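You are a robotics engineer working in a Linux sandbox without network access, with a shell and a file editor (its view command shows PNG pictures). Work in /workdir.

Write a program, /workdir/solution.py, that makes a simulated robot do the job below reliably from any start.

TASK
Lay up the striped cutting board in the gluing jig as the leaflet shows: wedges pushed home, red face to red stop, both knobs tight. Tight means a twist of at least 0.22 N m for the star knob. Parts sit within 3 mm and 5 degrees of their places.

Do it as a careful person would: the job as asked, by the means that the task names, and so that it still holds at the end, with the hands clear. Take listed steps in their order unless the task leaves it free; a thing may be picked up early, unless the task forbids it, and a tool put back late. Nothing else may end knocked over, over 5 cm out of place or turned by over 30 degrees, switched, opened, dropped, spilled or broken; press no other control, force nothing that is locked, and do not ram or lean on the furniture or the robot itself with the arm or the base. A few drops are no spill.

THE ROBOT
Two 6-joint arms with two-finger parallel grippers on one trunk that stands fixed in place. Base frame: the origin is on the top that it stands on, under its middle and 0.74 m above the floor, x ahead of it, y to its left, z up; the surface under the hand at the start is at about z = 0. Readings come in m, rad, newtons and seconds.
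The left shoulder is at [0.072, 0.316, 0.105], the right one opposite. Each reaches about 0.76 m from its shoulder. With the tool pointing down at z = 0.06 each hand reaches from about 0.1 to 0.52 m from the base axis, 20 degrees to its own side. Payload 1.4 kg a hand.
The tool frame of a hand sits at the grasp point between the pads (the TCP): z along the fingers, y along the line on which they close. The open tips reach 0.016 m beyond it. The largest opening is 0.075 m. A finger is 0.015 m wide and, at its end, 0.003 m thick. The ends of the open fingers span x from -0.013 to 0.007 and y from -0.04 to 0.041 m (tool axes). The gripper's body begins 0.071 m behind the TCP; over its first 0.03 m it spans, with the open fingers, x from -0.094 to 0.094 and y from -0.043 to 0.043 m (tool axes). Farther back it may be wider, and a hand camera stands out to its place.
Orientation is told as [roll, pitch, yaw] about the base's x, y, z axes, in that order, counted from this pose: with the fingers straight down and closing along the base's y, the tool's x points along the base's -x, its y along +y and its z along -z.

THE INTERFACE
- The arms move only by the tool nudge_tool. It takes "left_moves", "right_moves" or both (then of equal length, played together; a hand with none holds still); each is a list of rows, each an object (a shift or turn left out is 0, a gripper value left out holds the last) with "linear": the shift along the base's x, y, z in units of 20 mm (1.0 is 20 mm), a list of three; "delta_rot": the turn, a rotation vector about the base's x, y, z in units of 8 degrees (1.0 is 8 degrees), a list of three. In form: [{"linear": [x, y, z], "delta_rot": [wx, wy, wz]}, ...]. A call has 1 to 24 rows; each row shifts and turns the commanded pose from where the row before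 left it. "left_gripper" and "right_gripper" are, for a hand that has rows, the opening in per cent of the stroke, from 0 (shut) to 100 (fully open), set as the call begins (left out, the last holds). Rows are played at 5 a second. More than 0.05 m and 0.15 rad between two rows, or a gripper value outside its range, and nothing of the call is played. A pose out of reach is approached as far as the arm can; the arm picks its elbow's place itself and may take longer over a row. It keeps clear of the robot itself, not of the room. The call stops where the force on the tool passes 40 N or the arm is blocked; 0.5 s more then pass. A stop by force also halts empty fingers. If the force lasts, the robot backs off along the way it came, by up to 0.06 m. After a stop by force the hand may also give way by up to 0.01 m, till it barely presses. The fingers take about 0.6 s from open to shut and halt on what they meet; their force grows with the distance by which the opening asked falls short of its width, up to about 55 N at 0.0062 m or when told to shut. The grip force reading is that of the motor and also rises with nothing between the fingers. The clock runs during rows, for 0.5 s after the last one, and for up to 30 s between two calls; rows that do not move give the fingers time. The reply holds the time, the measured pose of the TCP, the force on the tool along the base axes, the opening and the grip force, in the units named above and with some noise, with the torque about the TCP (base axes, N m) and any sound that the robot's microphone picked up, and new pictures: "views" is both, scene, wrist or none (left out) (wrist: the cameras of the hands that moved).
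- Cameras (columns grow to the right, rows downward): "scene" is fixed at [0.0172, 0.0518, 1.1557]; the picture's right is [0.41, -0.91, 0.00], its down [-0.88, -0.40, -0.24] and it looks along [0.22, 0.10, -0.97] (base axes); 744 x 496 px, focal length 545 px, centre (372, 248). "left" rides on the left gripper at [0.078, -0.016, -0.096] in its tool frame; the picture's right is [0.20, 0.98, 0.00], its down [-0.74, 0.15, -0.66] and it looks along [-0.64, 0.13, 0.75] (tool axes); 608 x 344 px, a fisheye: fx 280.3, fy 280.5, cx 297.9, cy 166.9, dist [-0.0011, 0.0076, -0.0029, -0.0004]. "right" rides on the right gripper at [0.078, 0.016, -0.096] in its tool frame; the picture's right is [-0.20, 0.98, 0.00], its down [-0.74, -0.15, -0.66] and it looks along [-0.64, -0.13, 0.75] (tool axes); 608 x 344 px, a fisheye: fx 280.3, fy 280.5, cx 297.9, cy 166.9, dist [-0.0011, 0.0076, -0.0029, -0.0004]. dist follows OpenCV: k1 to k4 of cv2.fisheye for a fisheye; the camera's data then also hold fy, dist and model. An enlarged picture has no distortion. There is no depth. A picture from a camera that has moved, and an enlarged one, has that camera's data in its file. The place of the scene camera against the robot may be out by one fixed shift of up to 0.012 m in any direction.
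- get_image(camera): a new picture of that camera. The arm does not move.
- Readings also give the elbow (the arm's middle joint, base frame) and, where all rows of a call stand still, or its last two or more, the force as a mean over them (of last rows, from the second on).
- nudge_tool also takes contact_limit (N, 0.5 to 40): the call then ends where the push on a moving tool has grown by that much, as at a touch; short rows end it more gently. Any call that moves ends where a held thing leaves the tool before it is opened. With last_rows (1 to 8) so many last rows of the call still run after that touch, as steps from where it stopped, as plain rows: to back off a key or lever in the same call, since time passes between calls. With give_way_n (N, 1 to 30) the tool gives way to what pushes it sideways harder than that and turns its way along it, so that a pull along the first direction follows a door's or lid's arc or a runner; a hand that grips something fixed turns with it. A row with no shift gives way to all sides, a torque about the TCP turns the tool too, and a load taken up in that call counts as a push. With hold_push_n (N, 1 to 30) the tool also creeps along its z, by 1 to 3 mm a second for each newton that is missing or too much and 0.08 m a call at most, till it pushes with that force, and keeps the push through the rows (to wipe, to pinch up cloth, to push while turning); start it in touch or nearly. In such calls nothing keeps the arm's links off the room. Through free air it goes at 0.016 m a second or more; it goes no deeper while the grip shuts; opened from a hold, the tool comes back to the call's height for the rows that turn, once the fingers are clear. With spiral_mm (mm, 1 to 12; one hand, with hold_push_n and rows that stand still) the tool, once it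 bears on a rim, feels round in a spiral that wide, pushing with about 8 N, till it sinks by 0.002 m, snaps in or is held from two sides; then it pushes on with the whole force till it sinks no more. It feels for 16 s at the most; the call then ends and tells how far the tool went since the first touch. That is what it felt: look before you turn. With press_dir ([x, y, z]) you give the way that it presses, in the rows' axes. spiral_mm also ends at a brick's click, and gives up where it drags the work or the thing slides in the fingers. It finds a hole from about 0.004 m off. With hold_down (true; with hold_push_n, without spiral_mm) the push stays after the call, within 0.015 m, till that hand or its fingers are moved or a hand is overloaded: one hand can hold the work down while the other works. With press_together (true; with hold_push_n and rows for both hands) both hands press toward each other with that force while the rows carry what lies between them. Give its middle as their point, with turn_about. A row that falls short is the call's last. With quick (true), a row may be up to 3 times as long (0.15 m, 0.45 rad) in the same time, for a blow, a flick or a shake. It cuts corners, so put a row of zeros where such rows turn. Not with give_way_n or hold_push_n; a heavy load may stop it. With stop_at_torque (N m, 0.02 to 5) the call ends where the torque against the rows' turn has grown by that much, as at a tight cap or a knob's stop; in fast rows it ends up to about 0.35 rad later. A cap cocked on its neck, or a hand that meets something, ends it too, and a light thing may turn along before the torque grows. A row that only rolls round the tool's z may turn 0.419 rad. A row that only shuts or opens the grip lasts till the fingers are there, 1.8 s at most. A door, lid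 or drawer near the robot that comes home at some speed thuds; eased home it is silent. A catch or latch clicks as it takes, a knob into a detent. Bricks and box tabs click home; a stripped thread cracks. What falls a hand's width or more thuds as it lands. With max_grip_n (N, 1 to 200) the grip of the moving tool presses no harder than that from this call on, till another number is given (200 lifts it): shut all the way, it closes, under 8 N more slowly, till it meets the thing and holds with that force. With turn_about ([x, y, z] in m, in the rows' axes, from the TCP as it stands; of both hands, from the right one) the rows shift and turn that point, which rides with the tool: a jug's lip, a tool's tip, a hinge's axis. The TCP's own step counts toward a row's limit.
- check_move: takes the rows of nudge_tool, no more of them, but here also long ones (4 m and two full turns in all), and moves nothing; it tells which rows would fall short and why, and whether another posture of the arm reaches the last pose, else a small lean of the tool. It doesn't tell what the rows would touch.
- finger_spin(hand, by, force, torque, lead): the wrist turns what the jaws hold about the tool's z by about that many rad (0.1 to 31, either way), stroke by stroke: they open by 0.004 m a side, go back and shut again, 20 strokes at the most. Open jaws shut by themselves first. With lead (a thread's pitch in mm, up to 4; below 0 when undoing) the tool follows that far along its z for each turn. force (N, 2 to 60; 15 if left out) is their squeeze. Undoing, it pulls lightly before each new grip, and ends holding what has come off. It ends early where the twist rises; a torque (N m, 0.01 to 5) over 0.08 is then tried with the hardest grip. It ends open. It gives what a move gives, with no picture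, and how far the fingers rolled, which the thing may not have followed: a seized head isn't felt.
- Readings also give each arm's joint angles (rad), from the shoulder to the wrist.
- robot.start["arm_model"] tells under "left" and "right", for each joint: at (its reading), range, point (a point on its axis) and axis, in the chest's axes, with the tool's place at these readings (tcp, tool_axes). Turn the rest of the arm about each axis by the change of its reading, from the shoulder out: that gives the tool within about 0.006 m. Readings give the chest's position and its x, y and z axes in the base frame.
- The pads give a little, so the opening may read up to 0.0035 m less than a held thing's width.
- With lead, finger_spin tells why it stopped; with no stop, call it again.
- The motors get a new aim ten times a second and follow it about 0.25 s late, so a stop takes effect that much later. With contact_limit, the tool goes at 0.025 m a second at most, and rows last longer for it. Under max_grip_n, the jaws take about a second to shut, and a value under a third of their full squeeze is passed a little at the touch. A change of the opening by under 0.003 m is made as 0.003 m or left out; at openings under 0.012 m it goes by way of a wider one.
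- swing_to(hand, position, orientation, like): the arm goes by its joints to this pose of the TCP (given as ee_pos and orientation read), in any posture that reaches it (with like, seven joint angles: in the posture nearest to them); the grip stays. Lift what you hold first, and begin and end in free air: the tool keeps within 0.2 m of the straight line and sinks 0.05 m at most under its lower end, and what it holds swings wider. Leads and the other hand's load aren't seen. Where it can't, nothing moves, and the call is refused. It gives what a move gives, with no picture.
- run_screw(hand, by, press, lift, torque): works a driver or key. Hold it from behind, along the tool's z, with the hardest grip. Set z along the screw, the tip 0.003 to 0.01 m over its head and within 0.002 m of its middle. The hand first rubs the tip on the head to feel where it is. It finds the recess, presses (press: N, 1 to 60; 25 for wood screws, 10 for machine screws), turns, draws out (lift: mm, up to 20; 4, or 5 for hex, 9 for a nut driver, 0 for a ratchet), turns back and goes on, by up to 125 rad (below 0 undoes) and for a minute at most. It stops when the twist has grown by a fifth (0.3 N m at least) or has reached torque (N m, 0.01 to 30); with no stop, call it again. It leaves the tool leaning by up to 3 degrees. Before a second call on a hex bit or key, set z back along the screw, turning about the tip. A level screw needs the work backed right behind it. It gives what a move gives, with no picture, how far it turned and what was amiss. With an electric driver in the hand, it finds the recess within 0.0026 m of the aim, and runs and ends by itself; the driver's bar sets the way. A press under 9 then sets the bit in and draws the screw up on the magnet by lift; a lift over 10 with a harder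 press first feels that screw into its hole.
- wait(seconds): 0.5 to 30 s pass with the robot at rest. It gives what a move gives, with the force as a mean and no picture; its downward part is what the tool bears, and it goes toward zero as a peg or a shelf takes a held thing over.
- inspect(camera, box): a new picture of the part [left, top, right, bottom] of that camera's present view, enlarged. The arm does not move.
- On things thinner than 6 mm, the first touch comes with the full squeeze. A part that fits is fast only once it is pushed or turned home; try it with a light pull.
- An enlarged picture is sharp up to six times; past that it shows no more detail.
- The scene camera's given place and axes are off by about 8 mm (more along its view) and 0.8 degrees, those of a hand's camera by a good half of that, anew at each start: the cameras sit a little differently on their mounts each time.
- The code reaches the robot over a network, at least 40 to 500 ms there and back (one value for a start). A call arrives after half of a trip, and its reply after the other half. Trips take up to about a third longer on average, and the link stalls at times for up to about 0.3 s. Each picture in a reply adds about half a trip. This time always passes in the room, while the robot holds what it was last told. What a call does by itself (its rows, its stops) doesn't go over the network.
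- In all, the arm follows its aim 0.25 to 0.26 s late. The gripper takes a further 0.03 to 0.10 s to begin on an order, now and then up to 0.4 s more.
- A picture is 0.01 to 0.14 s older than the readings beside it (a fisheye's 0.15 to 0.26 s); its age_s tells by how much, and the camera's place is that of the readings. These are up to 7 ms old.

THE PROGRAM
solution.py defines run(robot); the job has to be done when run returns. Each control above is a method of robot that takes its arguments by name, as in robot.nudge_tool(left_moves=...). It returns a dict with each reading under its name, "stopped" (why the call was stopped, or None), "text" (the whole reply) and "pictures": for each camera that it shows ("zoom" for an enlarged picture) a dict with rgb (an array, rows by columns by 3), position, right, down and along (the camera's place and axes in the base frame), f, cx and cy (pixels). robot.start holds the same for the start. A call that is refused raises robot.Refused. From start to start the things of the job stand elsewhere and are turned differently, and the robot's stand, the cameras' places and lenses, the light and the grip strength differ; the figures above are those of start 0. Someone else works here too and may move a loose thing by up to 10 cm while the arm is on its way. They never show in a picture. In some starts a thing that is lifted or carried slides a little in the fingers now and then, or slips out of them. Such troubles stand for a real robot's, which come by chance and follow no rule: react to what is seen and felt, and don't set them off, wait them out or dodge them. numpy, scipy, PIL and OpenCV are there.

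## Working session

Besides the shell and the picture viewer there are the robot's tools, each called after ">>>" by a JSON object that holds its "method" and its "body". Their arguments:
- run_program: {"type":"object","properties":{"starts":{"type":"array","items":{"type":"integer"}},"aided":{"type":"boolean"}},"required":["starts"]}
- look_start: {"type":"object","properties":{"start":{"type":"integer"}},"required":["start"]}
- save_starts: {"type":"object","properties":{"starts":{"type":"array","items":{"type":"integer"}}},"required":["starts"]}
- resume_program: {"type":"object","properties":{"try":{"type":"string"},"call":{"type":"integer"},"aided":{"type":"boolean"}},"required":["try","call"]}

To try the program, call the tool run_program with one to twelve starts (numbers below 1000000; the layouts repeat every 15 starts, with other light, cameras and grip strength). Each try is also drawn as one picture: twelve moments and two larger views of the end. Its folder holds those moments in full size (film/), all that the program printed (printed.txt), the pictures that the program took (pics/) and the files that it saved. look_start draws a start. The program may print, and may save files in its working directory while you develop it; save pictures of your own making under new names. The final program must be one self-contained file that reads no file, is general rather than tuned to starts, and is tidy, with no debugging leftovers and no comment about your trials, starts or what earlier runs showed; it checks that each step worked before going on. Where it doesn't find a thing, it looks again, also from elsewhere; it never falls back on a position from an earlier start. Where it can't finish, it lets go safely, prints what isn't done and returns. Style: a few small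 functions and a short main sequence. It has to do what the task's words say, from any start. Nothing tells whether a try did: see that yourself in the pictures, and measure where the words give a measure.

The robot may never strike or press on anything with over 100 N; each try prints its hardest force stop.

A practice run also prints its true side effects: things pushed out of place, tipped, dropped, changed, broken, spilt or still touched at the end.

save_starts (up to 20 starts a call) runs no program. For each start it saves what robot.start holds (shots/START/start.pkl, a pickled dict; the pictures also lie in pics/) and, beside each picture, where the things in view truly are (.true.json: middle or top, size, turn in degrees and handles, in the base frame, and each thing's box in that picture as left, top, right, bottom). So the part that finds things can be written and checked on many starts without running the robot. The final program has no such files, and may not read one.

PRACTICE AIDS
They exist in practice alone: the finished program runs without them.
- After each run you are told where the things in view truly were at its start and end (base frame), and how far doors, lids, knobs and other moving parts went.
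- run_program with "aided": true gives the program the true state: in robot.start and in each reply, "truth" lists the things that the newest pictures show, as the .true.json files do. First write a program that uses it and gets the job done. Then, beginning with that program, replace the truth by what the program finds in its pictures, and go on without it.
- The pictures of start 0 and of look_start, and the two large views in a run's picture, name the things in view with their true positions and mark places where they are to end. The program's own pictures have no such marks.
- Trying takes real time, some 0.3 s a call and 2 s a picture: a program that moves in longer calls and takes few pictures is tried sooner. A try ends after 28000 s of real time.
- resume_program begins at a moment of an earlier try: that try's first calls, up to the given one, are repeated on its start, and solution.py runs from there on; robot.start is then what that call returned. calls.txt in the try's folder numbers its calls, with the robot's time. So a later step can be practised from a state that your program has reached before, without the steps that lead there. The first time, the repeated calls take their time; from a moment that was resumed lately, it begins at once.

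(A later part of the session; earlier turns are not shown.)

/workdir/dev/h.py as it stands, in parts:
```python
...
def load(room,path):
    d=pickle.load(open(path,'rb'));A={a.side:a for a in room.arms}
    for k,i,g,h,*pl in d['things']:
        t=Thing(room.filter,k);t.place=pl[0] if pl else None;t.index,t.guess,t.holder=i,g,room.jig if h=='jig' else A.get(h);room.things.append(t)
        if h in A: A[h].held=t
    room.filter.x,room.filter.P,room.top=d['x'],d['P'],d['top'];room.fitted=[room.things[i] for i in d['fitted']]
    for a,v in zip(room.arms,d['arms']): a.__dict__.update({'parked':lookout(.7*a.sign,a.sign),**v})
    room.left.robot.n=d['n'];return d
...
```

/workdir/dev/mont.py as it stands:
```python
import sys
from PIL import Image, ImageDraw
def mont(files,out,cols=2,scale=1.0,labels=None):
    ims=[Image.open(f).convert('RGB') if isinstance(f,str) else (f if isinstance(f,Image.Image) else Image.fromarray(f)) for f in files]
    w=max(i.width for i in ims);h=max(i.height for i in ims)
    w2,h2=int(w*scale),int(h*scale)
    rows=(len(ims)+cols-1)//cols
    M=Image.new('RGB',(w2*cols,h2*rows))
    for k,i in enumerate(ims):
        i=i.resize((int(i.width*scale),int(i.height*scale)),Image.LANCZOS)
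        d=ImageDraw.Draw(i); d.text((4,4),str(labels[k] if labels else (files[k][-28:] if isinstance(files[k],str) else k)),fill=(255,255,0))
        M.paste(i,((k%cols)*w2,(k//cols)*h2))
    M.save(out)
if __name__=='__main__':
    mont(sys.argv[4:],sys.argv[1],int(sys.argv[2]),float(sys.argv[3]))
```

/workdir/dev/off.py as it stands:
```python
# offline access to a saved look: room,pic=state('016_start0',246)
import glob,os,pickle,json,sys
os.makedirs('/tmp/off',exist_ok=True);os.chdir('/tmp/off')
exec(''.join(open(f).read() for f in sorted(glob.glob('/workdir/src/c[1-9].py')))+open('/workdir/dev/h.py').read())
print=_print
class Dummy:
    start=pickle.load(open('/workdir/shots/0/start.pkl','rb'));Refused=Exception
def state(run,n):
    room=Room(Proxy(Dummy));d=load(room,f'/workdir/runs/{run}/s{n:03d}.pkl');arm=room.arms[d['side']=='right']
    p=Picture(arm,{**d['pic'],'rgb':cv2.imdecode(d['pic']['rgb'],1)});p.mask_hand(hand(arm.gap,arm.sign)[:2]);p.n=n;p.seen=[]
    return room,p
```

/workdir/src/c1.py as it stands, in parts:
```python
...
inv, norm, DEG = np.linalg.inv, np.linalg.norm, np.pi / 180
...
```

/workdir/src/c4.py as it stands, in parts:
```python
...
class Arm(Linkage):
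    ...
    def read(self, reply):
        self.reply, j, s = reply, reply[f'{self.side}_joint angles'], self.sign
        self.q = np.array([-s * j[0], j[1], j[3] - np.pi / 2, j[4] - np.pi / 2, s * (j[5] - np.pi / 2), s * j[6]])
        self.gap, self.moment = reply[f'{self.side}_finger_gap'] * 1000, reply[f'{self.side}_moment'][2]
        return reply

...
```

View /workdir/dev/m1.png

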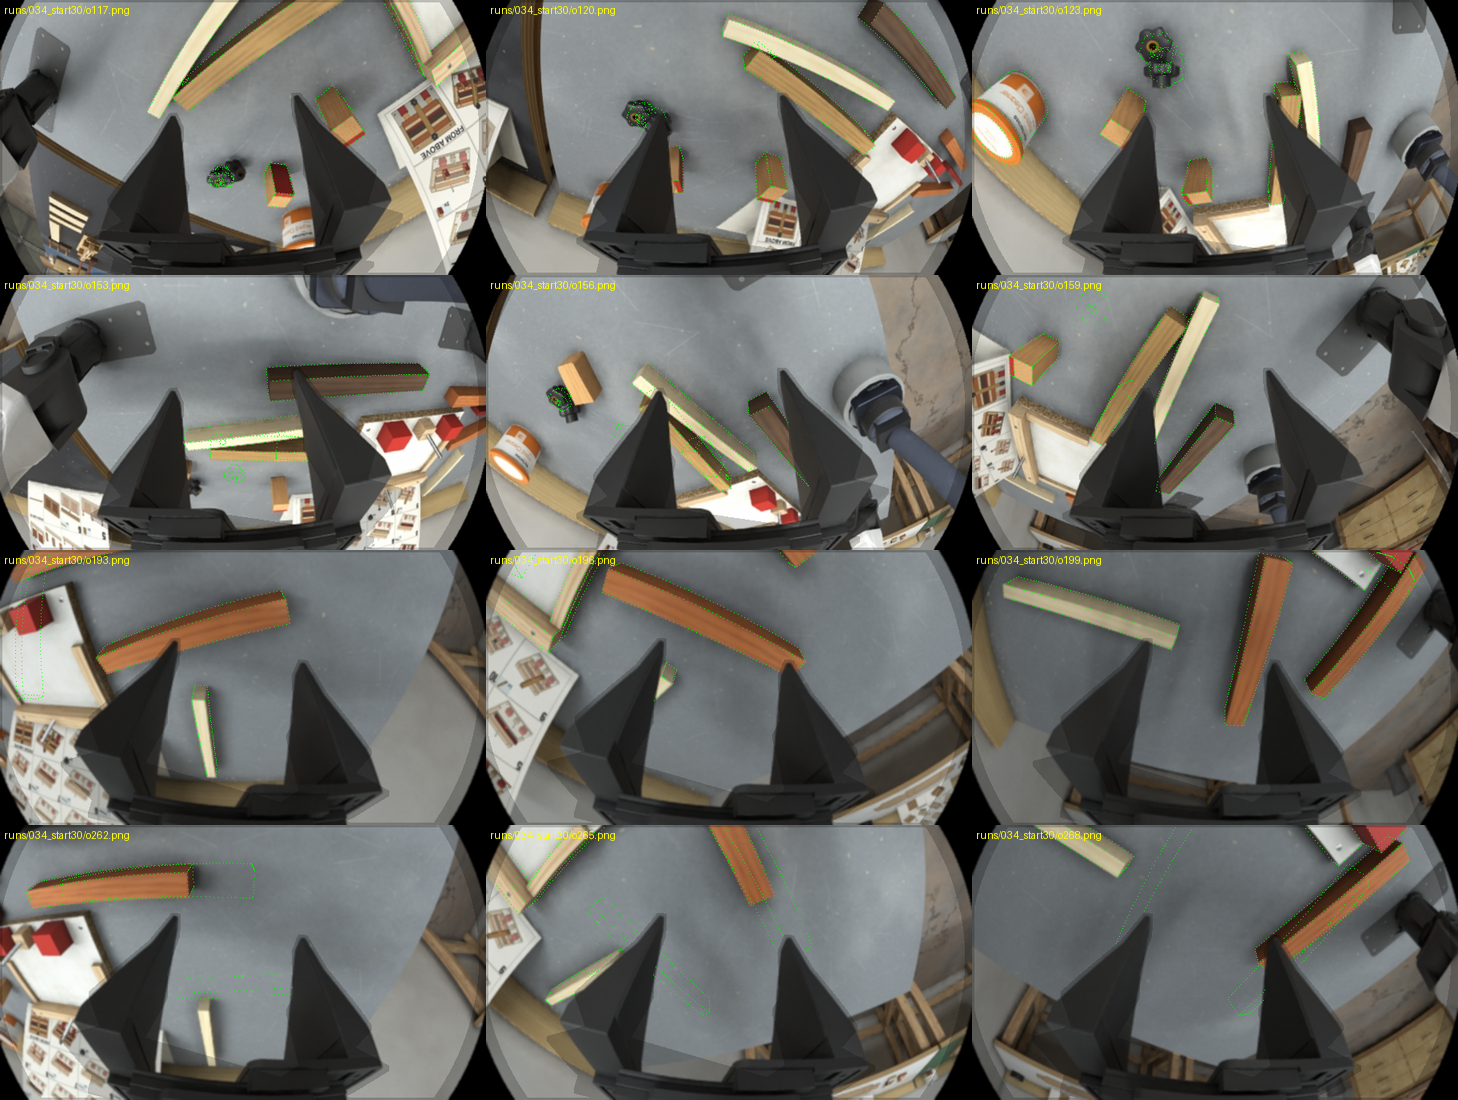

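```bash
cd /workdir; grep -l -E "slipped|left the tool|leaves the tool|no longer" runs/*/log.txt; grep -h -E "slipped|left the tool|no longer" runs/*/log.txt | cut -c1-250 | head -20
```

```text
runs/017_start0/log.txt
runs/027_start0/log.txt
runs/029_start0/log.txt
runs/030_start21/log.txt
runs/031_start22/log.txt
  #374 839.3 nudge {'left_moves': 11} [0.2404, -0.0668, 0.1097] F [-0.6, -0.1, -0.3] gap 0.0 stopped in row 6 (left hand): the held thing left the tool; the commanded pose is now the measured one
     TEXT ['stopped in row 6 (left hand): the held thing left the tool; the commanded pose is now the measured one']
<run_path>.Trouble: the left arm stopped: stopped in row 6 (left hand): the held thing left the tool; the commanded pose is now the measured one
  #666 1622.5 nudge {'left_moves': 3, 'views': 'wrist'} [0.2649, 0.2035, 0.1001] F [-0.3, -0.4, -0.2] gap 0.0 stopped in row 3 (left hand): the held thing left the tool; the commanded pose is now the measured one
     TEXT ['stopped in row 3 (left hand): the held thing left the tool; the commanded pose is now the measured one']
   T F [-0.3, -0.4, -0.2] [0.01, -0.05, -0.02] q5 -20.1 yaw -47.3 defl 0.04 gap 0.0 ['stopped in row 3 (left hand): the held thing left the tool; the commanded pose is now the measured one'] [([0.247, 0.23, 0.083], 162.0), ([0.495, -0.294, 0.012], -1
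  #787 1743.6 nudge {'left_moves': 4} [0.4745, 0.2392, 0.0903] F [0.1, 0.6, 0.6] gap 0.0 stopped in row 4 (left hand): the held thing left the tool; the commanded pose is now the measured one
     TEXT ['stopped in row 4 (left hand): the held thing left the tool; the commanded pose is now the measured one']
Trying again: the left arm stopped: stopped in row 4 (left hand): the held thing left the tool; the commanded pose is now the measured one
  #94 203.7 nudge {'left_moves': 11} [0.2072, -0.0513, 0.0764] F [0.6, -1.0, -1.0] gap 0.0 stopped in row 6 (left hand): the held thing left the tool; the commanded pose is now the measured one
     TEXT ['stopped in row 6 (left hand): the held thing left the tool; the commanded pose is now the measured one']
Trying again: the left arm stopped: stopped in row 6 (left hand): the held thing left the tool; the commanded pose is now the measured one
  #111 232.1 nudge {'left_moves': 14} [0.3499, 0.0823, 0.1267] F [0.3, 0.5, 1.0] gap 0.0 stopped in row 7 (left hand): the held thing left the tool; the commanded pose is now the measured one
     TEXT ['stopped in row 7 (left hand): the held thing left the tool; the commanded pose is now the measured one']
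Trying again: the left arm stopped: stopped in row 7 (left hand): the held thing left the tool; the commanded pose is now the measured one
  #95 240.0 nudge {'left_moves': 11} [0.1911, 0.2484, 0.1021] F [-0.9, 0.4, -3.4] gap 0.0 stopped in row 11 (left hand): the held thing left the tool; the commanded pose is now the measured one
     TEXT ['stopped in row 11 (left hand): the held thing left the tool; the commanded pose is now the measured one']
Trying again: the left arm stopped: stopped in row 11 (left hand): the held thing left the tool; the commanded pose is now the measured one
```

```bash
cd /workdir; grep -n -B12 -A3 "Trying again" runs/034_start42/log.txt | grep -v -E "^[0-9]+-  #|miss" | cut -c1-170 | head -90; grep "thing" runs/034_start42/log.txt | head -15 | cut -c1-100
```

```text
229-     seek #50 caul 0.62 [ 269.59 -108.42   12.5 ] 92 tilt 0
230-    measure#50 caul False share 0.22 moved [-0.  0. -0.  0.  0.  0.]
231-     fail #50 caul 0.00 [ 269.59 -108.42   12.5 ] 92 tilt 0
232-    measure#50 maple False share 0.05 moved [0. 0. 0. 0. 0. 0.]
233-     seek #50 maple 0.88 [210.23 -59.07  15.  ] -89 tilt 0
234-    measure#50 maple False share 0.45 moved [0. 0. 0. 0. 0. 0.]
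235-     fail #50 maple 0.00 [210.23 -59.07  15.  ] -89 tilt 0
236-     seek #50 maple 0.61 [208.88  62.21  15.  ] -91 tilt 0
237-    measure#50 maple False share 0.47 moved [0. 0. 0. 0. 0. 0.]
238-     fail #50 maple 0.00 [208.88  62.21  15.  ] -91 tilt 0
239-    measure#50 knob False share 0.45 moved [ 0. -0.  0.  0.  0.  0.]
240-    measure#50 knob False share 0.48 moved [-0.  0.  0.  0.  0.  0.]
241:Trying again the knob is gone
242-> let_go left
--
264-    measure#65 walnut True share 1.00 moved [-1.66  1.61 -5.42 -0.08  0.45  0.17]
265-    measure#65 tub True share 0.76 moved [ 0.53  0.44 -0.15  0.04  0.14 -0.13]
266-    measure#65 wedge True share 0.83 moved [ 0.57 -0.33  0.16 -0.01 -0.02 -0.04]
267-    measure#65 wedge False share 0.29 moved [-0. -0.  0.  0.  0.  0.]
268:Trying again the wedge is gone
269-> let_go left
--
307-    measure#81 maple False share 0.19 moved [0. 0. 0. 0. 0. 0.]
308-     seek #81 maple 0.85 [405.89 651.45  15.  ] -79 tilt 0
309-    measure#81 maple False share 0.38 moved [0. 0. 0. 0. 0. 0.]
310-     fail #81 maple 0.00 [405.89 651.45  15.  ] -79 tilt 0
311-     seek #81 maple 0.65 [410.45 584.9   15.  ] -84 tilt 0
312-    measure#81 maple False share 0.34 moved [0. 0. 0. 0. 0. 0.]
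313-     fail #81 maple 0.00 [410.45 584.9   15.  ] -84 tilt 0
314-    measure#81 cherry False share 0.33 moved [0. 0. 0. 0. 0. 0.]
315-    measure#81 cherry False share 0.57 moved [0. 0. 0. 0. 0. 0.]
316-     seek #81 cherry 0.83 [244.31 602.65  15.  ] -89 tilt 0
317-    measure#81 cherry False share 0.30 moved [0. 0. 0. 0. 0. 0.]
318-     fail #81 cherry 0.00 [244.31 602.65  15.  ] -89 tilt 0
319:Trying again the cherry is gone
320-> let_go left
--
463-    measure#138 maple False share 0.38 moved [ 0.  0. -0.  0.  0.  0.]
464-     seek #138 maple 0.63 [185.79 -47.29  15.  ] 88 tilt 0
465-    measure#138 maple False share 0.28 moved [0. 0. 0. 0. 0. 0.]
466-     fail #138 maple 0.00 [185.79 -47.29  15.  ] 88 tilt 0
467-    measure#138 wedge False share 0.55 moved [ 0. -0.  0.  0.  0.  0.]
468-    measure#138 wedge False share 0.11 moved [ 0. -0. -0.  0.  0.  0.]
469-    measure#138 knob False share 0.30 moved [ 0. -0.  0.  0.  0.  0.]
470-    measure#138 knob False share 0.42 moved [0. 0. 0. 0. 0. 0.]
471-    measure#138 caul False share 0.62 moved [ 0. -0.  0.  0.  0.  0.]
472-     seek #138 caul 0.66 [254.13 -69.71  12.5 ] -98 tilt 0
473-    measure#138 caul False share 0.47 moved [0. 0. 0. 0. 0. 0.]
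474-     fail #138 caul 0.00 [254.13 -69.71  12.5 ] -98 tilt 0
475:Trying again the caul is gone
476-> let_go left
--
622-    measure#189 walnut False share 0.42 moved [-0.01 -0.01 -0.02  0.    0.   -0.  ]
623-    measure#189 caul False share 0.32 moved [0. 0. 0. 0. 0. 0.]
624-    measure#189 maple False share 0.40 moved [ 0. -0.  0.  0.  0.  0.]
625-     seek #189 maple 0.76 [208.5   -9.62  15.  ] -91 tilt 0
626-    measure#189 maple False share 0.44 moved [ 0.  0. -0.  0.  0.  0.]
627-     fail #189 maple 0.00 [208.5   -9.62  15.  ] -91 tilt 0
628-    measure#189 wedge False share 0.00 moved [ 0. -0.  0.  0.  0.  0.]
629-    measure#189 knob False share 0.47 moved [-0.  0.  0.  0.  0.  0.]
630-    measure#189 knob False share 0.51 moved [0. 0. 0. 0. 0. 0.]
631:Trying again the knob is gone
632-> let_go left
  thing jig [396.35 282.36  -0.07] [ 0.15 -0.06 -0.03] in jig [0. 0. 0. 0. 0. 0.]
  thing leaflet [628.41 230.88  -0.88] [-0.16  0.13 -3.81] in jig [232.08 -51.38  -0.9   -0.31   0.1
  thing walnut [ 380.03 -253.11   -0.02] [  0.03   0.09 -18.52] in jig [ -16.06 -535.48    1.48   -0
  thing caul [259.26 -57.04  -0.25] [-0.04  0.25 82.78] in jig [-136.93 -339.47    0.85   -0.13    0
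  thing padauk [ 40.57 502.42   0.1 ] [  -0.12   -0.05 -154.95] in jig [-355.89  219.89   -0.07   -0
  thing maple [410.17 565.51   0.06] [ -0.04   0.05 -74.89] in jig [ 13.68 283.15  -0.63  -0.2    0.
  thing maple [196.01 -22.39   0.69] [-0.13 -0.   89.  ] in jig [-200.2  -304.84    1.76   -0.21    
  thing cherry [245.81 555.45  -0.01] [  0.03   0.1  -89.29] in jig [-150.67  273.01   -0.51   -0.13
  thing cherry [304.31 594.06   0.39] [-0.05 -0.   93.93] in jig [-92.19 311.66  -0.28  -0.12   0.17
  thing tub [ 601.5  -209.62   -0.2 ] [  -0.03    0.01 -137.93] in jig [ 205.38 -491.89    0.97   -0
  thing wedge [520.49 -57.56   0.04] [ 0.02 -0.07 -5.62] in jig [ 124.3  -339.87    0.88   -0.14   -
  thing wedge [ 470.43 -134.51    0.04] [ -0.15  -0.09 -43.01] in jig [  74.28 -416.84    1.14   -0.
  thing knob [114.86   6.79  -0.23] [-0.02 -0.06 -6.68] in jig [-281.36 -275.7     0.84   -0.17   -0
  thing knob [106.8  -57.28  -0.13] [  0.05  -0.07 -89.74] in jig [-289.39 -339.78    1.12   -0.11  
  thing jig [399.58 275.31  -0.13] [ 0.18 -0.24  0.1 ] in jig [0. 0. 0. 0. 0. 0.]
```

```bash
cd /workdir; R=runs/034_start42; sed -n '215,232p' $R/log.txt | cut -c1-170; grep -n -E "measure#(6|9|12|16|19|22|25|28|31|34|38|41|44) (jig|fingers)" $R/log.txt | cut -c1-150; ls $R/o*.png | head -22 | tr '\n' ' '; cat > /tmp/s.py <<'E'
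exec(open('/workdir/dev/off.py').read())
room,p=state('034_start42',50)
for a in room.arms: print(a.side,'off',room.filter.x[a.offset]/DEG,'foot',room.filter.x[a.foot]*[1,1,1,57,57,57],'seat',room.filter.x[a.seat]*[1,1,1,57,57,57],'sag',room.filter.x[a.sag])
cv2.imwrite('/tmp/p50.png',p.rgb[...,::-1])
E
OMP_NUM_THREADS=1 python3 /tmp/s.py;  python3 dev/mont.py dev/m1.png 2 1 $R/o006.png $R/o022.png $R/o050.png $R/o065.png
```

```text
  thing wedge [520.49 -57.56   0.04] [ 0.02 -0.07 -5.62] in jig [ 124.3  -339.87    0.88   -0.14   -0.02   -5.6 ]
  thing wedge [ 470.43 -134.51    0.04] [ -0.15  -0.09 -43.01] in jig [  74.28 -416.84    1.14   -0.31   -0.09  -42.99]
  thing knob [114.86   6.79  -0.23] [-0.02 -0.06 -6.68] in jig [-281.36 -275.7     0.84   -0.17   -0.01   -6.65]
  thing knob [106.8  -57.28  -0.13] [  0.05  -0.07 -89.74] in jig [-289.39 -339.78    1.12   -0.11   -0.14  -89.72]
=== checkpoint c0 call 45
> pick  knob
> approach  knob
  #46 117.1 nudge {'left_moves': 5, 'left_gripper': 100.0} [0.1888, 0.5923, 0.3133] F [0.8, 1.3, 1.6] gap 0.0749 
  #47 118.0 swing {'hand': 'left'} [0.189, 0.5922, 0.3132] F [-0.3, -0.5, -0.2] gap 0.0749 
  #48 123.6 nudge {'left_moves': 24} [0.1092, 0.0179, 0.0986] F [0.5, 1.2, 1.5] gap 0.0749 
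  #49 124.5 nudge {'left_moves': 1} [0.109, 0.0179, 0.0986] F [0.6, 0.6, 1.4] gap 0.0749 
  #50 125.5 nudge {'left_moves': 1, 'views': 'wrist'} [0.1091, 0.0179, 0.0985] F [0.8, 0.2, 1.2] gap 0.0749 
    measure#50 jig True share 0.64 moved [ 0.73 -9.   -3.76 -0.46  0.36 -0.55]
    measure#50 caul False share 0.29 moved [ 0. -0. -0.  0.  0.  0.]
     seek #50 caul 0.62 [ 269.59 -108.42   12.5 ] 92 tilt 0
    measure#50 caul False share 0.22 moved [-0.  0. -0.  0.  0.  0.]
     fail #50 caul 0.00 [ 269.59 -108.42   12.5 ] 92 tilt 0
    measure#50 maple False share 0.05 moved [0. 0. 0. 0. 0. 0.]
runs/034_start42/o005.png runs/034_start42/o008.png runs/034_start42/o011.png runs/034_start42/o015.png runs/034_start42/o018.png runs/034_start42/o021.png runs/034_start42/o024.png runs/034_start42/o027.png runs/034_start42/o030.png runs/034_start42/o033.png runs/034_start42/o037.png runs/034_start42/o040.png runs/034_start42/o043.png runs/034_start42/o050.png runs/034_start42/o065.png runs/034_start42/o079.png runs/034_start42/o081.png runs/034_start42/o094.png runs/034_start42/o096.png runs/034_start42/o110.png runs/034_start42/o118.png runs/034_start42/o127.png left off [-0.36 -1.12 -2.11  0.07  1.12 -2.6 ] foot [ 1.64 -4.07  1.12 -0.17 -0.44 -0.08] seat [ 1.49 -2.34 -1.5  -0.22 -0.76 -0.04] sag [ 0.   -0.01 -0.    0.02 -0.03  0.  ]
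right off [ 0.37  0.98 -4.27 -0.43 -0.69  3.1 ] foot [-2.38  4.31 -6.39  0.12 -0.02  0.09] seat [-5.56 -0.57 -1.88 -0.33  0.71 -0.24] sag [ 0.    0.02 -0.01  0.05 -0.09  0.  ][ WARN:0@0.457] global loadsave.cpp:1063 imwrite_ Unsupported depth image for selected encoder is fallbacked to CV_8U.
Traceback (most recent call last):
  File "/workdir/dev/mont.py", line 15, in <module>
    mont(sys.argv[4:],sys.argv[1],int(sys.argv[2]),float(sys.argv[3]))
    ~~~~^^^^^^^^^^^^^^^^^^^^^^^^^^^^^^^^^^^^^^^^^^^^^^^^^^^^^^^^^^^^^^
  File "/workdir/dev/mont.py", line 4, in mont
    ims=[Image.open(f).convert('RGB') if isinstance(f,str) else (f if isinstance(f,Image.Image) else Image.fromarray(f)) for f in files]
         ~~~~~~~~~~^^^
FileNotFoundError: [Errno 2] No such file or directory: 'runs/034_start42/o006.png'
```

View /workdir/dev/m1.png

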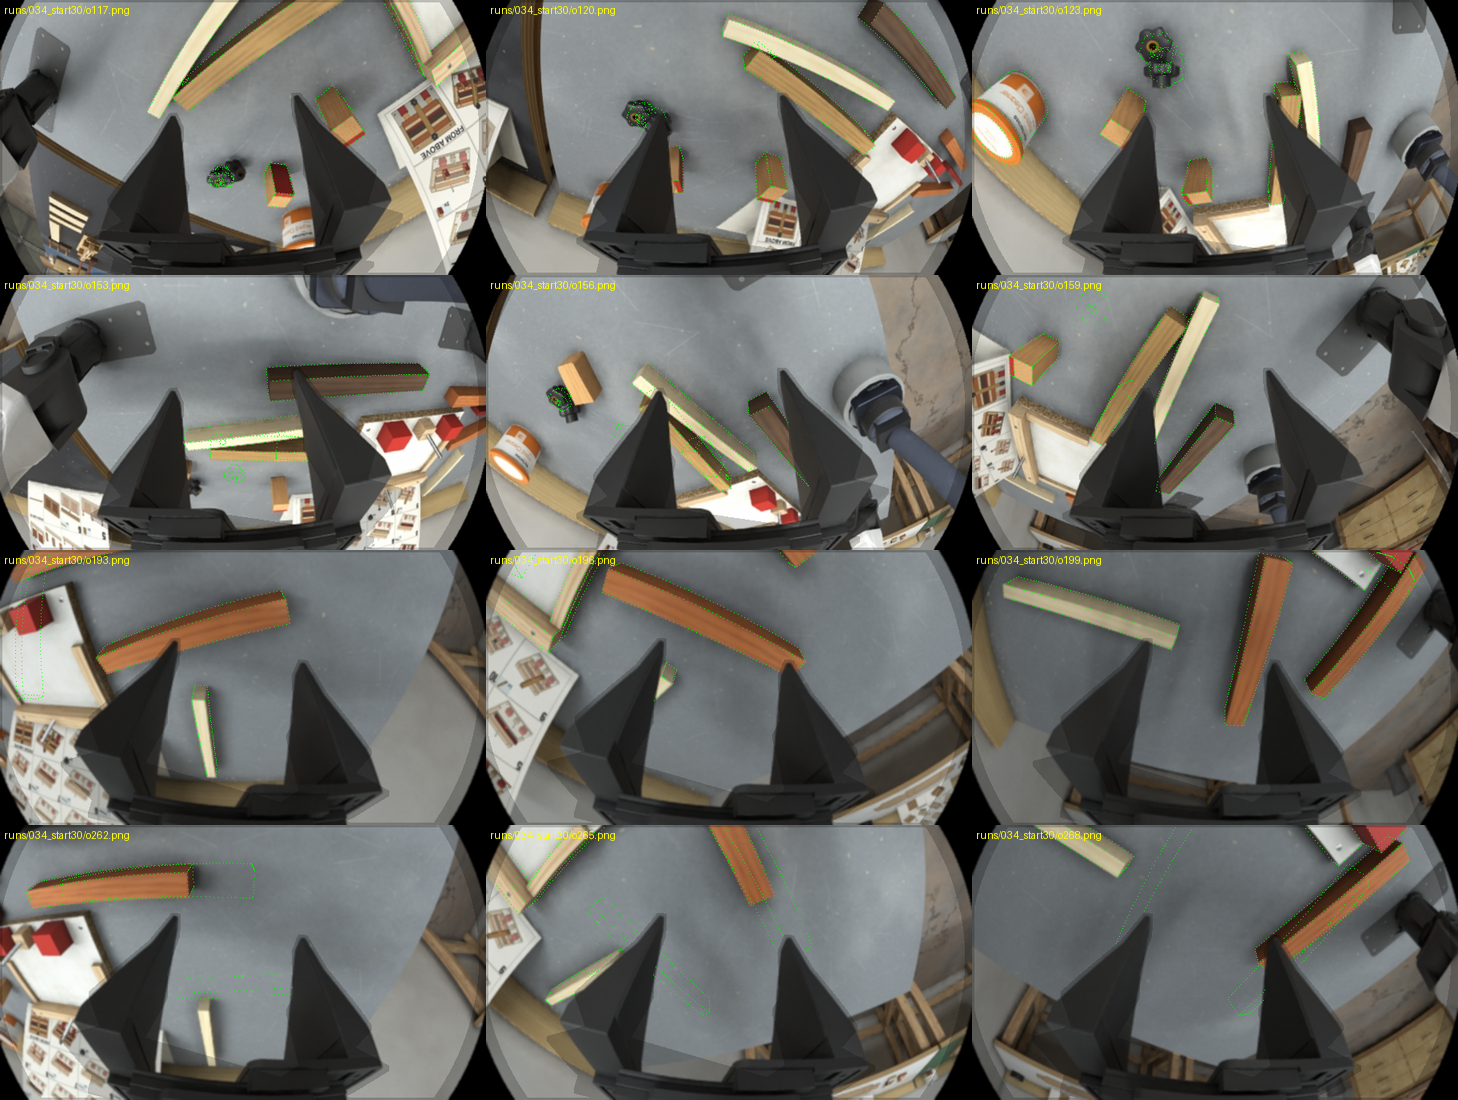

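```bash
cd /workdir; R=runs/034_start42; grep -E "measure#[0-9]+ (jig|fingers)" $R/log.txt | head -36| cut -c1-120; python3 dev/mont.py dev/m1.png 2 1 $R/o050.png $R/o065.png $R/o079.png $R/o021.png
```

```text
    measure#5 fingers True share 0.87 moved [-2.27  0.71 -0.24 -0.43  0.2  -0.33]
    measure#8 fingers True share 0.83 moved [ 0.01 -0.03  0.1  -0.07  0.06 -0.1 ]
    measure#11 fingers True share 0.87 moved [ 0.05 -0.05  0.07 -0.05  0.07 -0.06]
    measure#15 fingers True share 0.85 moved [-0.05  0.01  0.02 -0.01  0.01 -0.01]
    measure#11 jig True share 0.68 moved [ -7.28   7.78 -24.18   3.05   5.35  -0.58]
    measure#8 jig True share 0.74 moved [11.66 -0.22  4.33 -1.54 -0.93  0.44]
    measure#11 jig True share 0.72 moved [-2.06 -0.56 -1.63  0.08  0.36 -0.08]
    measure#15 jig True share 0.68 moved [-9.23  8.63 -1.45  1.33  1.37  0.25]
    measure#18 fingers True share 0.90 moved [-0.04  0.   -0.02 -0.05  0.04  0.  ]
    measure#18 jig True share 0.66 moved [-1.92  4.35 -1.54  0.26  0.39  0.38]
    measure#21 fingers True share 0.87 moved [-0.02  0.01  0.02 -0.    0.03  0.01]
    measure#21 jig True share 0.73 moved [-2.87 -2.5  -1.14 -0.1   0.36 -0.15]
    measure#24 fingers True share 0.87 moved [-0.02  0.02  0.02 -0.    0.03  0.  ]
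    measure#24 jig False share 0.07 moved [ 0. -0.  0.  0.  0.  0.]
    measure#27 fingers True share 0.86 moved [-1.99  3.71  1.77  0.27  0.3   0.57]
    measure#27 jig True share 0.91 moved [-2.88  6.95 19.07  1.71  0.64 -0.48]
    measure#30 fingers True share 0.90 moved [ 0.07 -0.03 -0.15  0.08  0.11  0.1 ]
    measure#30 jig True share 0.92 moved [ 5.49 -1.19 -0.09  0.08 -0.1  -0.46]
    measure#33 fingers True share 0.89 moved [ 0.02 -0.01 -0.11  0.03  0.04  0.05]
    measure#33 jig True share 0.91 moved [-0.57  1.33 -0.2   0.05  0.09 -0.02]
    measure#37 fingers True share 0.88 moved [-0.   -0.03 -0.04  0.02  0.06  0.02]
    measure#37 jig True share 0.91 moved [-11.51  -3.36 -11.78  -0.9    1.33   0.44]
    measure#40 fingers True share 0.88 moved [ 0.02 -0.03 -0.02 -0.    0.05 -0.  ]
    measure#43 fingers True share 0.72 moved [-0.04 -0.05 -0.01  0.    0.01  0.01]
    measure#5 jig True share 0.64 moved [-0.98  3.23 -0.19  0.04  0.05  0.07]
    measure#8 jig False share 0.41 moved [ 0. -0.  0.  0.  0.  0.]
    measure#11 jig False share 0.53 moved [ 0. -0.  0.  0.  0.  0.]
    measure#15 jig True share 0.65 moved [-0.72  0.46 -0.43  0.04  0.02  0.13]
    measure#18 jig True share 0.64 moved [-0.34  2.94 -0.71  0.17  0.12  0.38]
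    measure#21 jig True share 0.68 moved [-1.5  -2.73 -0.36 -0.2   0.17 -0.26]
    measure#24 jig True share 0.67 moved [-0.29 -0.8   0.05 -0.08  0.03 -0.02]
    measure#27 jig True share 0.91 moved [ 0.2   1.54  3.64  0.23 -0.28  0.1 ]
    measure#30 jig True share 0.91 moved [ 1.25 -0.8  -0.25  0.01  0.07 -0.2 ]
    measure#33 jig True share 0.91 moved [ 0.55 -0.18 -0.87 -0.05  0.07 -0.1 ]
    measure#37 jig True share 0.91 moved [ 0.1  -0.17 -1.03 -0.13  0.02 -0.01]
    measure#50 jig True share 0.64 moved [ 0.73 -9.   -3.76 -0.46  0.36 -0.55]
```

View /workdir/dev/m1.png

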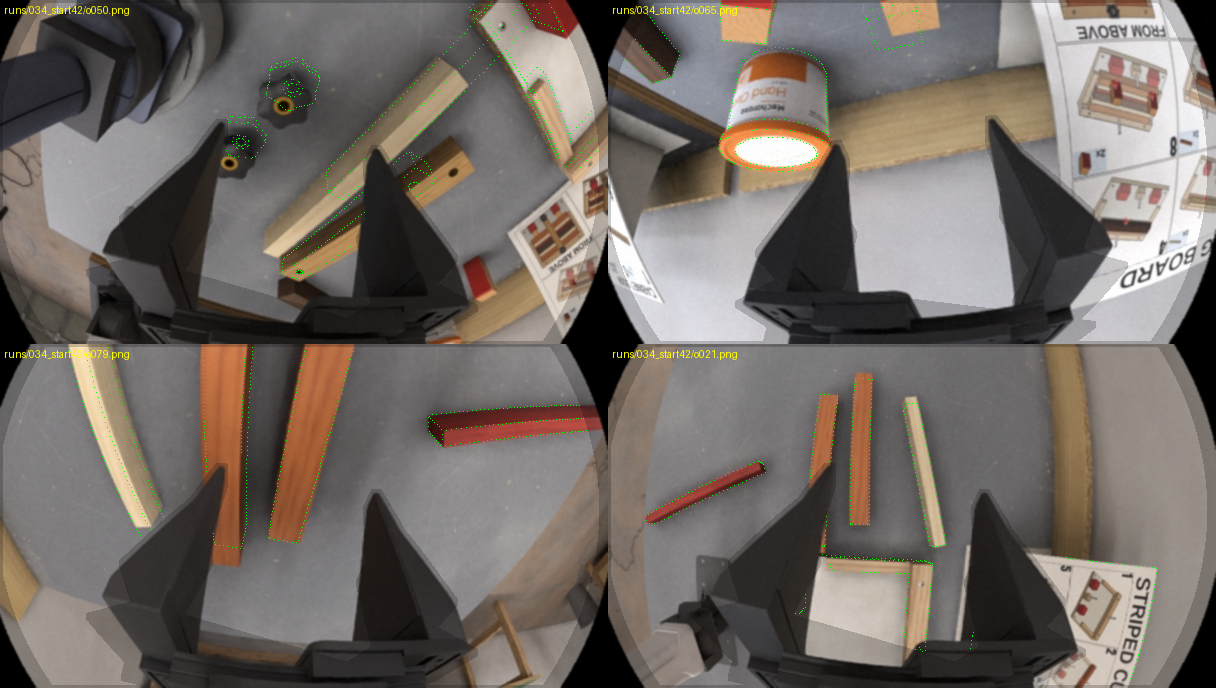

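```bash
cd /workdir; R=runs/034_start42; grep -n -E "(seek|again|fail) #[0-9]+ jig" $R/log.txt | head -20| cut -c1-120; cat > /tmp/s.py <<'E'
exec(open('/workdir/dev/off.py').read())
import sys
out=[]
for n in (8,11,15,18):
    im=cv2.imread('/workdir/runs/034_start42/o%03d.png'%n);out.append(im)
cv2.imwrite('/workdir/dev/m1.png',cv2.resize(np.vstack([np.hstack(out[:2]),np.hstack(out[2:])]),None,fx=1.4,fy=1.4))
E
OMP_NUM_THREADS=1 python3 /tmp/s.py; cat dev/sv.py
```

```text
23:     seek #11 jig 0.48 [277.75 285.03  50.5 ] 2 tilt 0
58:     again #27 jig 0.67 [277.14 249.79  50.5 ] -3 tilt 0
# offline survey replay on saved looks: sv.py [-v] [-cSEED] runs...
exec(open('/workdir/dev/off.py').read())
import re
args=[a for a in sys.argv[1:] if a[0]!='-'];V='-v' in sys.argv;C=[int(a[2:]) for a in sys.argv if a[:2]=='-c']
if not V: print=lambda *a:None
draw=(lambda p:None) if not V else draw
def truth0(s):
    out=[]
    for f in glob.glob(f'/workdir/runs/{s}/s0[0-5]*.pkl')[:0]: pass
    for f in sorted(glob.glob(f'/workdir/runs/{s}/s0[0-4]*.pkl'))[:13]:
        for t in pickle.load(open(f,'rb'))['truth'] or []:
            if not any(t['name']==o['name'] and norm(np.subtract(t['centre'],o['centre']))<.01 for o in out): out.append(t)
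    return out
for run in args:
    last=pickle.load(open(f'/workdir/runs/{run}/c0.pkl','rb'))['n'];L=[]
    for f in sorted(glob.glob(f'/workdir/runs/{run}/s[0-9]*.pkl')):
        if int(f[-7:-4])<=last: d=pickle.load(open(f,'rb'));L.append((int(f[-7:-4]),d['side'],d['arms'][d['side']=='right'],d['pic']))
    rs=np.random.default_rng([int(run[-2:])]+C);gain={}
    for side in('left','right'):
        im=np.mean([np.median(np.log(cv2.imdecode(l[3]['rgb'],1)[230:280,150:200].reshape(-1,3)+4.),axis=0) for l in L if l[1]==side],axis=0)
        cast=rs.uniform(-.11,.11,2)+(.04,.03);want=rs.uniform(-.3,.3)+np.array([cast[0],0,-cast[1]])
        gain[side]=np.exp(want-(im-im[1])) if C else 1
    def near(arm,q): return min((l for l in L if l[1]==arm.side),key=lambda l:norm(l[2]['q']-q))
    def travel(arm,q): arm.q=arm.goal=q
    def look(arm):
        n,_,a,p=near(arm,arm.q);arm.q,arm.gap=a['q'],a['gap'];pic=Picture(arm,{**p,'rgb':(cv2.imdecode(p['rgb'],1)*gain[arm.side]).clip(0,255)});pic.n=n;pic.seen=[];return pic
    Arm.travel,Arm.look,Arm.rise,Arm.park=travel,look,lambda *a:0,lambda *a:0
    Arm.leeway=lambda arm,q,*a,**k:60*(norm(near(arm,q)[2]['q']-q)<.1)
    room=Room(Proxy(Dummy));t0=time.process_time()
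    try: survey(room)
    except Trouble as e: _print(run,e);continue
    T=truth0(run);pairs=[]
    for t in room.things:
        c=[np.array(o['centre'])*1000 for o in T if t.kind in o['name']]
        if t.kind=='leaflet': LF=(c[0]-t.middle)[:2] if c else np.zeros(2)
        if c and t.kind!='leaflet': pairs.append((t.kind,(min(c,key=lambda c:norm(c-t.middle))-t.middle)[:2],t.middle))
    m=np.median([p[1] for p in pairs],axis=0)
    H=room.filter.slope(lambda:(inv(room.jig.T)@room.right.tool(lookout(0,1)))[:2,3],np.r_[room.right.index,room.jig.index])[1]
    _print(run[-2:],'cpu %.0f'%(time.process_time()-t0),'missing',[k for k in WANTED if len(room.all(k))<WANTED[k]],'' if room.all('tub') else 'notub','leaf',(LF-m).round(),'shift',m.round(),'right %.0f'%np.sqrt(np.trace(H@room.filter.P@H.T)),[(k,int(norm(e-m)),c[:2].round()) for k,e,c in pairs if norm(e-m)>9])
```

View /workdir/dev/m1.png

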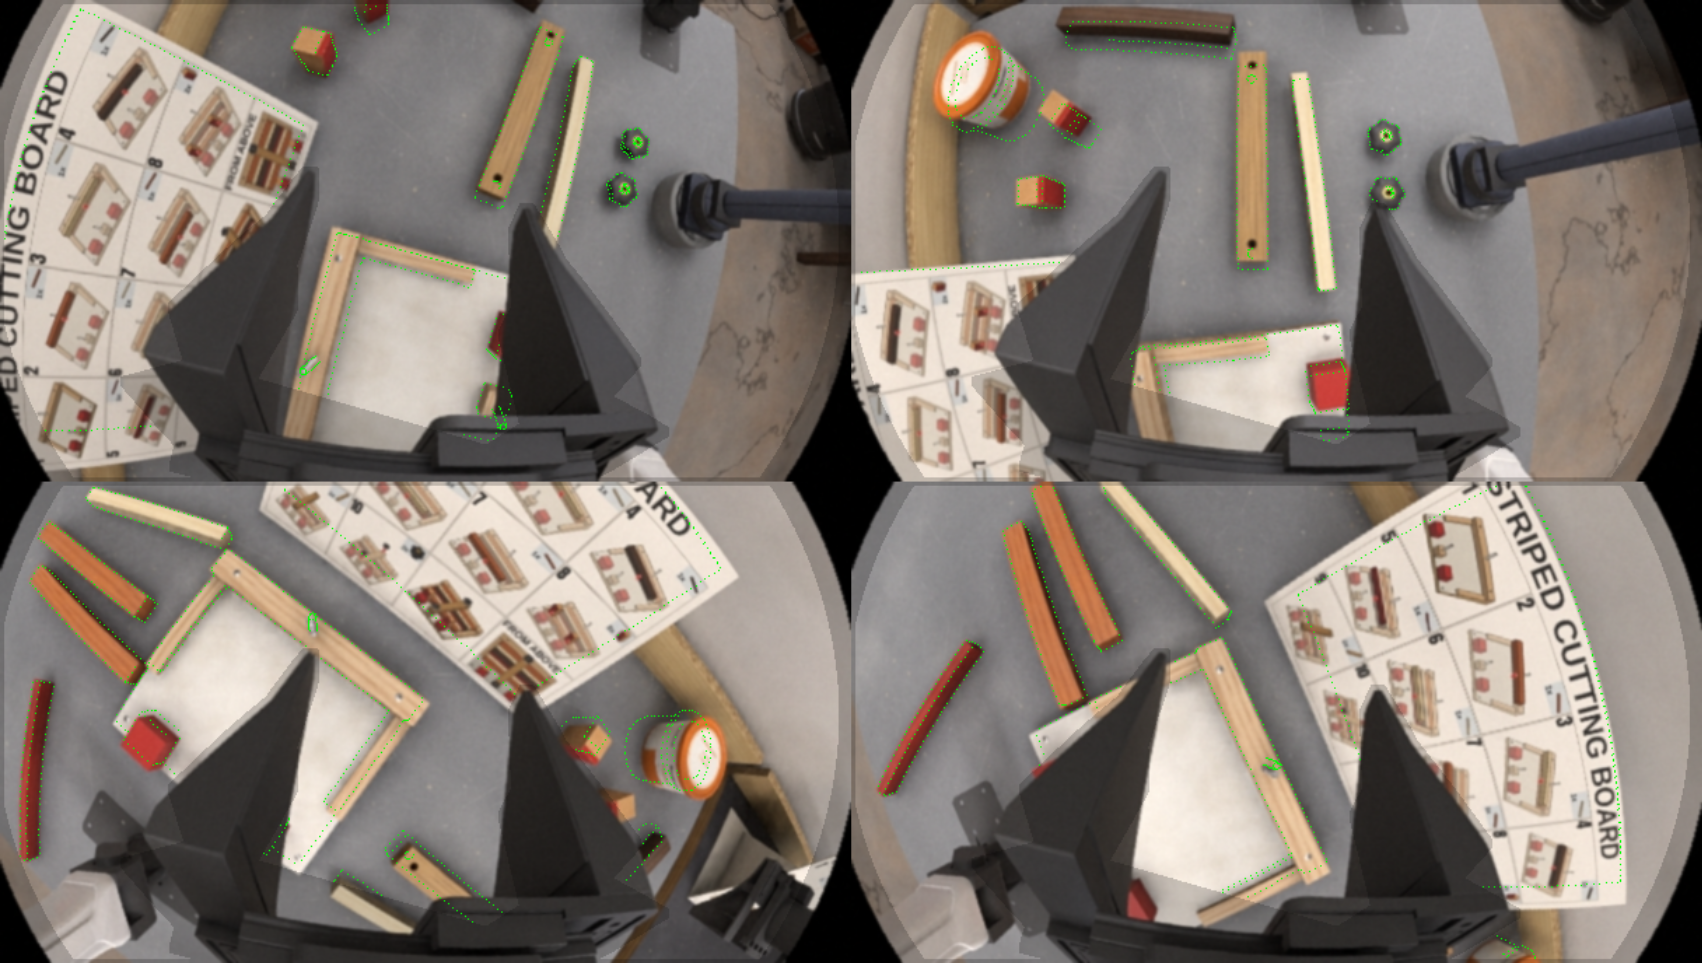

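```bash
cd /workdir; cat > /tmp/s.py <<'E'
exec(open('/workdir/dev/off.py').read())
for run in sorted(glob.glob('/workdir/runs/03[014]_*')):
    L=[pickle.load(open(f,'rb')) for f in sorted(glob.glob(run+'/s0[0-4]*.pkl'))]
    o=[run[-11:]]
    for side in('left','right'):
        p=[d['pic'] for d in L if d['side']==side][0];o+=[side,p['f'],p['fy'],p['cx'],p['cy'],np.round(p['dist'],3)]
    log=open(run+'/log.txt').read().split('=== checkpoint c0')[0]
    import re
    o+=[[m for m in re.findall(r'measure#\d+ jig \w+ share (\S+)',log)][:7]]
    print(*o)
E
OMP_NUM_THREADS=1 python3 /tmp/s.py | sed "s/'//g"; for c in 1 2 3; do OMP_NUM_THREADS=1 python3 dev/sv.py -c$c 034_start42; done
```

```text
030_start16 left 280.3 280.5 297.9 166.9 [-0.    0.01 -0.   -0.  ] right 280.3 280.5 297.9 166.9 [-0.    0.01 -0.   -0.  ] [0.91, 0.97, 0.91, 0.86, 0.94, 0.92, 0.67]
030_start17 left 280.3 280.5 297.9 166.9 [-0.    0.01 -0.   -0.  ] right 280.3 280.5 297.9 166.9 [-0.    0.01 -0.   -0.  ] [0.93, 0.94, 0.94, 0.76, 0.93, 0.91, 0.73]
030_start18 left 280.3 280.5 297.9 166.9 [-0.    0.01 -0.   -0.  ] right 280.3 280.5 297.9 166.9 [-0.    0.01 -0.   -0.  ] [0.98, 0.97, 0.95, 0.88, 0.98, 0.92, 0.73]
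030_start19 left 280.3 280.5 297.9 166.9 [-0.    0.01 -0.   -0.  ] right 280.3 280.5 297.9 166.9 [-0.    0.01 -0.   -0.  ] [0.96, 0.96, 0.91, 0.84, 0.95, 0.89, 0.67]
030_start20 left 280.3 280.5 297.9 166.9 [-0.    0.01 -0.   -0.  ] right 280.3 280.5 297.9 166.9 [-0.    0.01 -0.   -0.  ] [0.91, 0.87, 0.88, 0.54, 0.90, 0.91, 0.80]
030_start21 left 280.3 280.5 297.9 166.9 [-0.    0.01 -0.   -0.  ] right 280.3 280.5 297.9 166.9 [-0.    0.01 -0.   -0.  ] [0.95, 0.90, 0.94, 0.65, 0.95, 0.85, 0.72]
031_start22 left 280.3 280.5 297.9 166.9 [-0.    0.01 -0.   -0.  ] right 280.3 280.5 297.9 166.9 [-0.    0.01 -0.   -0.  ] [0.92, 0.92, 0.90, 0.66, 0.95, 0.91, 0.89]
031_start23 left 280.3 280.5 297.9 166.9 [-0.    0.01 -0.   -0.  ] right 280.3 280.5 297.9 166.9 [-0.    0.01 -0.   -0.  ] [0.90, 0.95, 0.92, 0.77, 0.90, 0.92, 0.74]
031_start24 left 280.3 280.5 297.9 166.9 [-0.    0.01 -0.   -0.  ] right 280.3 280.5 297.9 166.9 [-0.    0.01 -0.   -0.  ] [0.98, 0.93, 0.82, 0.89, 0.98, 0.85, 0.70]
031_start25 left 280.3 280.5 297.9 166.9 [-0.    0.01 -0.   -0.  ] right 280.3 280.5 297.9 166.9 [-0.    0.01 -0.   -0.  ] [0.96, 0.96, 0.84, 0.81, 0.97, 0.85, 0.71]
031_start26 left 280.3 280.5 297.9 166.9 [-0.    0.01 -0.   -0.  ] right 280.3 280.5 297.9 166.9 [-0.    0.01 -0.   -0.  ] [0.95, 0.95, 0.86, 0.91, 0.95, 0.87, 0.71]
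031_start27 left 280.3 280.5 297.9 166.9 [-0.    0.01 -0.   -0.  ] right 280.3 280.5 297.9 166.9 [-0.    0.01 -0.   -0.  ] [0.91, 0.87, 0.88, 0.60, 0.90, 0.90, 0.67]
031_start28 left 280.3 280.5 297.9 166.9 [-0.    0.01 -0.   -0.  ] right 280.3 280.5 297.9 166.9 [-0.    0.01 -0.   -0.  ] [0.89, 0.89, 0.87, 0.77, 0.71, 0.92, 0.98]
031_start29 left 280.3 280.5 297.9 166.9 [-0.    0.01 -0.   -0.  ] right 280.3 280.5 297.9 166.9 [-0.    0.01 -0.   -0.  ] [0.97, 0.97, 0.93, 0.87, 0.96, 0.89, 0.71]
034_start30 left 280.3 280.5 297.9 166.9 [-0.    0.01 -0.   -0.  ] right 280.3 280.5 297.9 166.9 [-0.    0.01 -0.   -0.  ] [0.99, 0.96, 0.87, 0.89, 0.98, 0.86, 0.69]
034_start32 left 280.3 280.5 297.9 166.9 [-0.    0.01 -0.   -0.  ] right 280.3 280.5 297.9 166.9 [-0.    0.01 -0.   -0.  ] [0.90, 0.89, 0.86, 0.63, 0.89, 0.98, 0.93]
034_start34 left 280.3 280.5 297.9 166.9 [-0.    0.01 -0.   -0.  ] right 280.3 280.5 297.9 166.9 [-0.    0.01 -0.   -0.  ] [0.93, 0.93, 0.85, 0.72, 0.80, 0.76, 0.87]
034_start36 left 280.3 280.5 297.9 166.9 [-0.    0.01 -0.   -0.  ] right 280.3 280.5 297.9 166.9 [-0.    0.01 -0.   -0.  ] [0.90, 0.95, 0.98, 0.75, 0.91, 0.84, 0.67]
034_start39 left 280.3 280.5 297.9 166.9 [-0.    0.01 -0.   -0.  ] right 280.3 280.5 297.9 166.9 [-0.    0.01 -0.   -0.  ] [0.97, 0.98, 0.88, 0.71, 0.87, 0.88, 0.85]
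034_start42 left 280.3 280.5 297.9 166.9 [-0.    0.01 -0.   -0.  ] right 280.3 280.5 297.9 166.9 [-0.    0.01 -0.   -0.  ] [0.68, 0.74, 0.72, 0.68, 0.66, 0.73, 0.07]
42 cpu 22 missing []  leaf [-0. -6.] shift [-7. -1.] right 1 []
42 cpu 23 missing []  leaf [-0. -4.] shift [-7.  0.] right 2 []
42 cpu 24 missing []  leaf [-2. -3.] shift [-8.  1.] right 2 []
```

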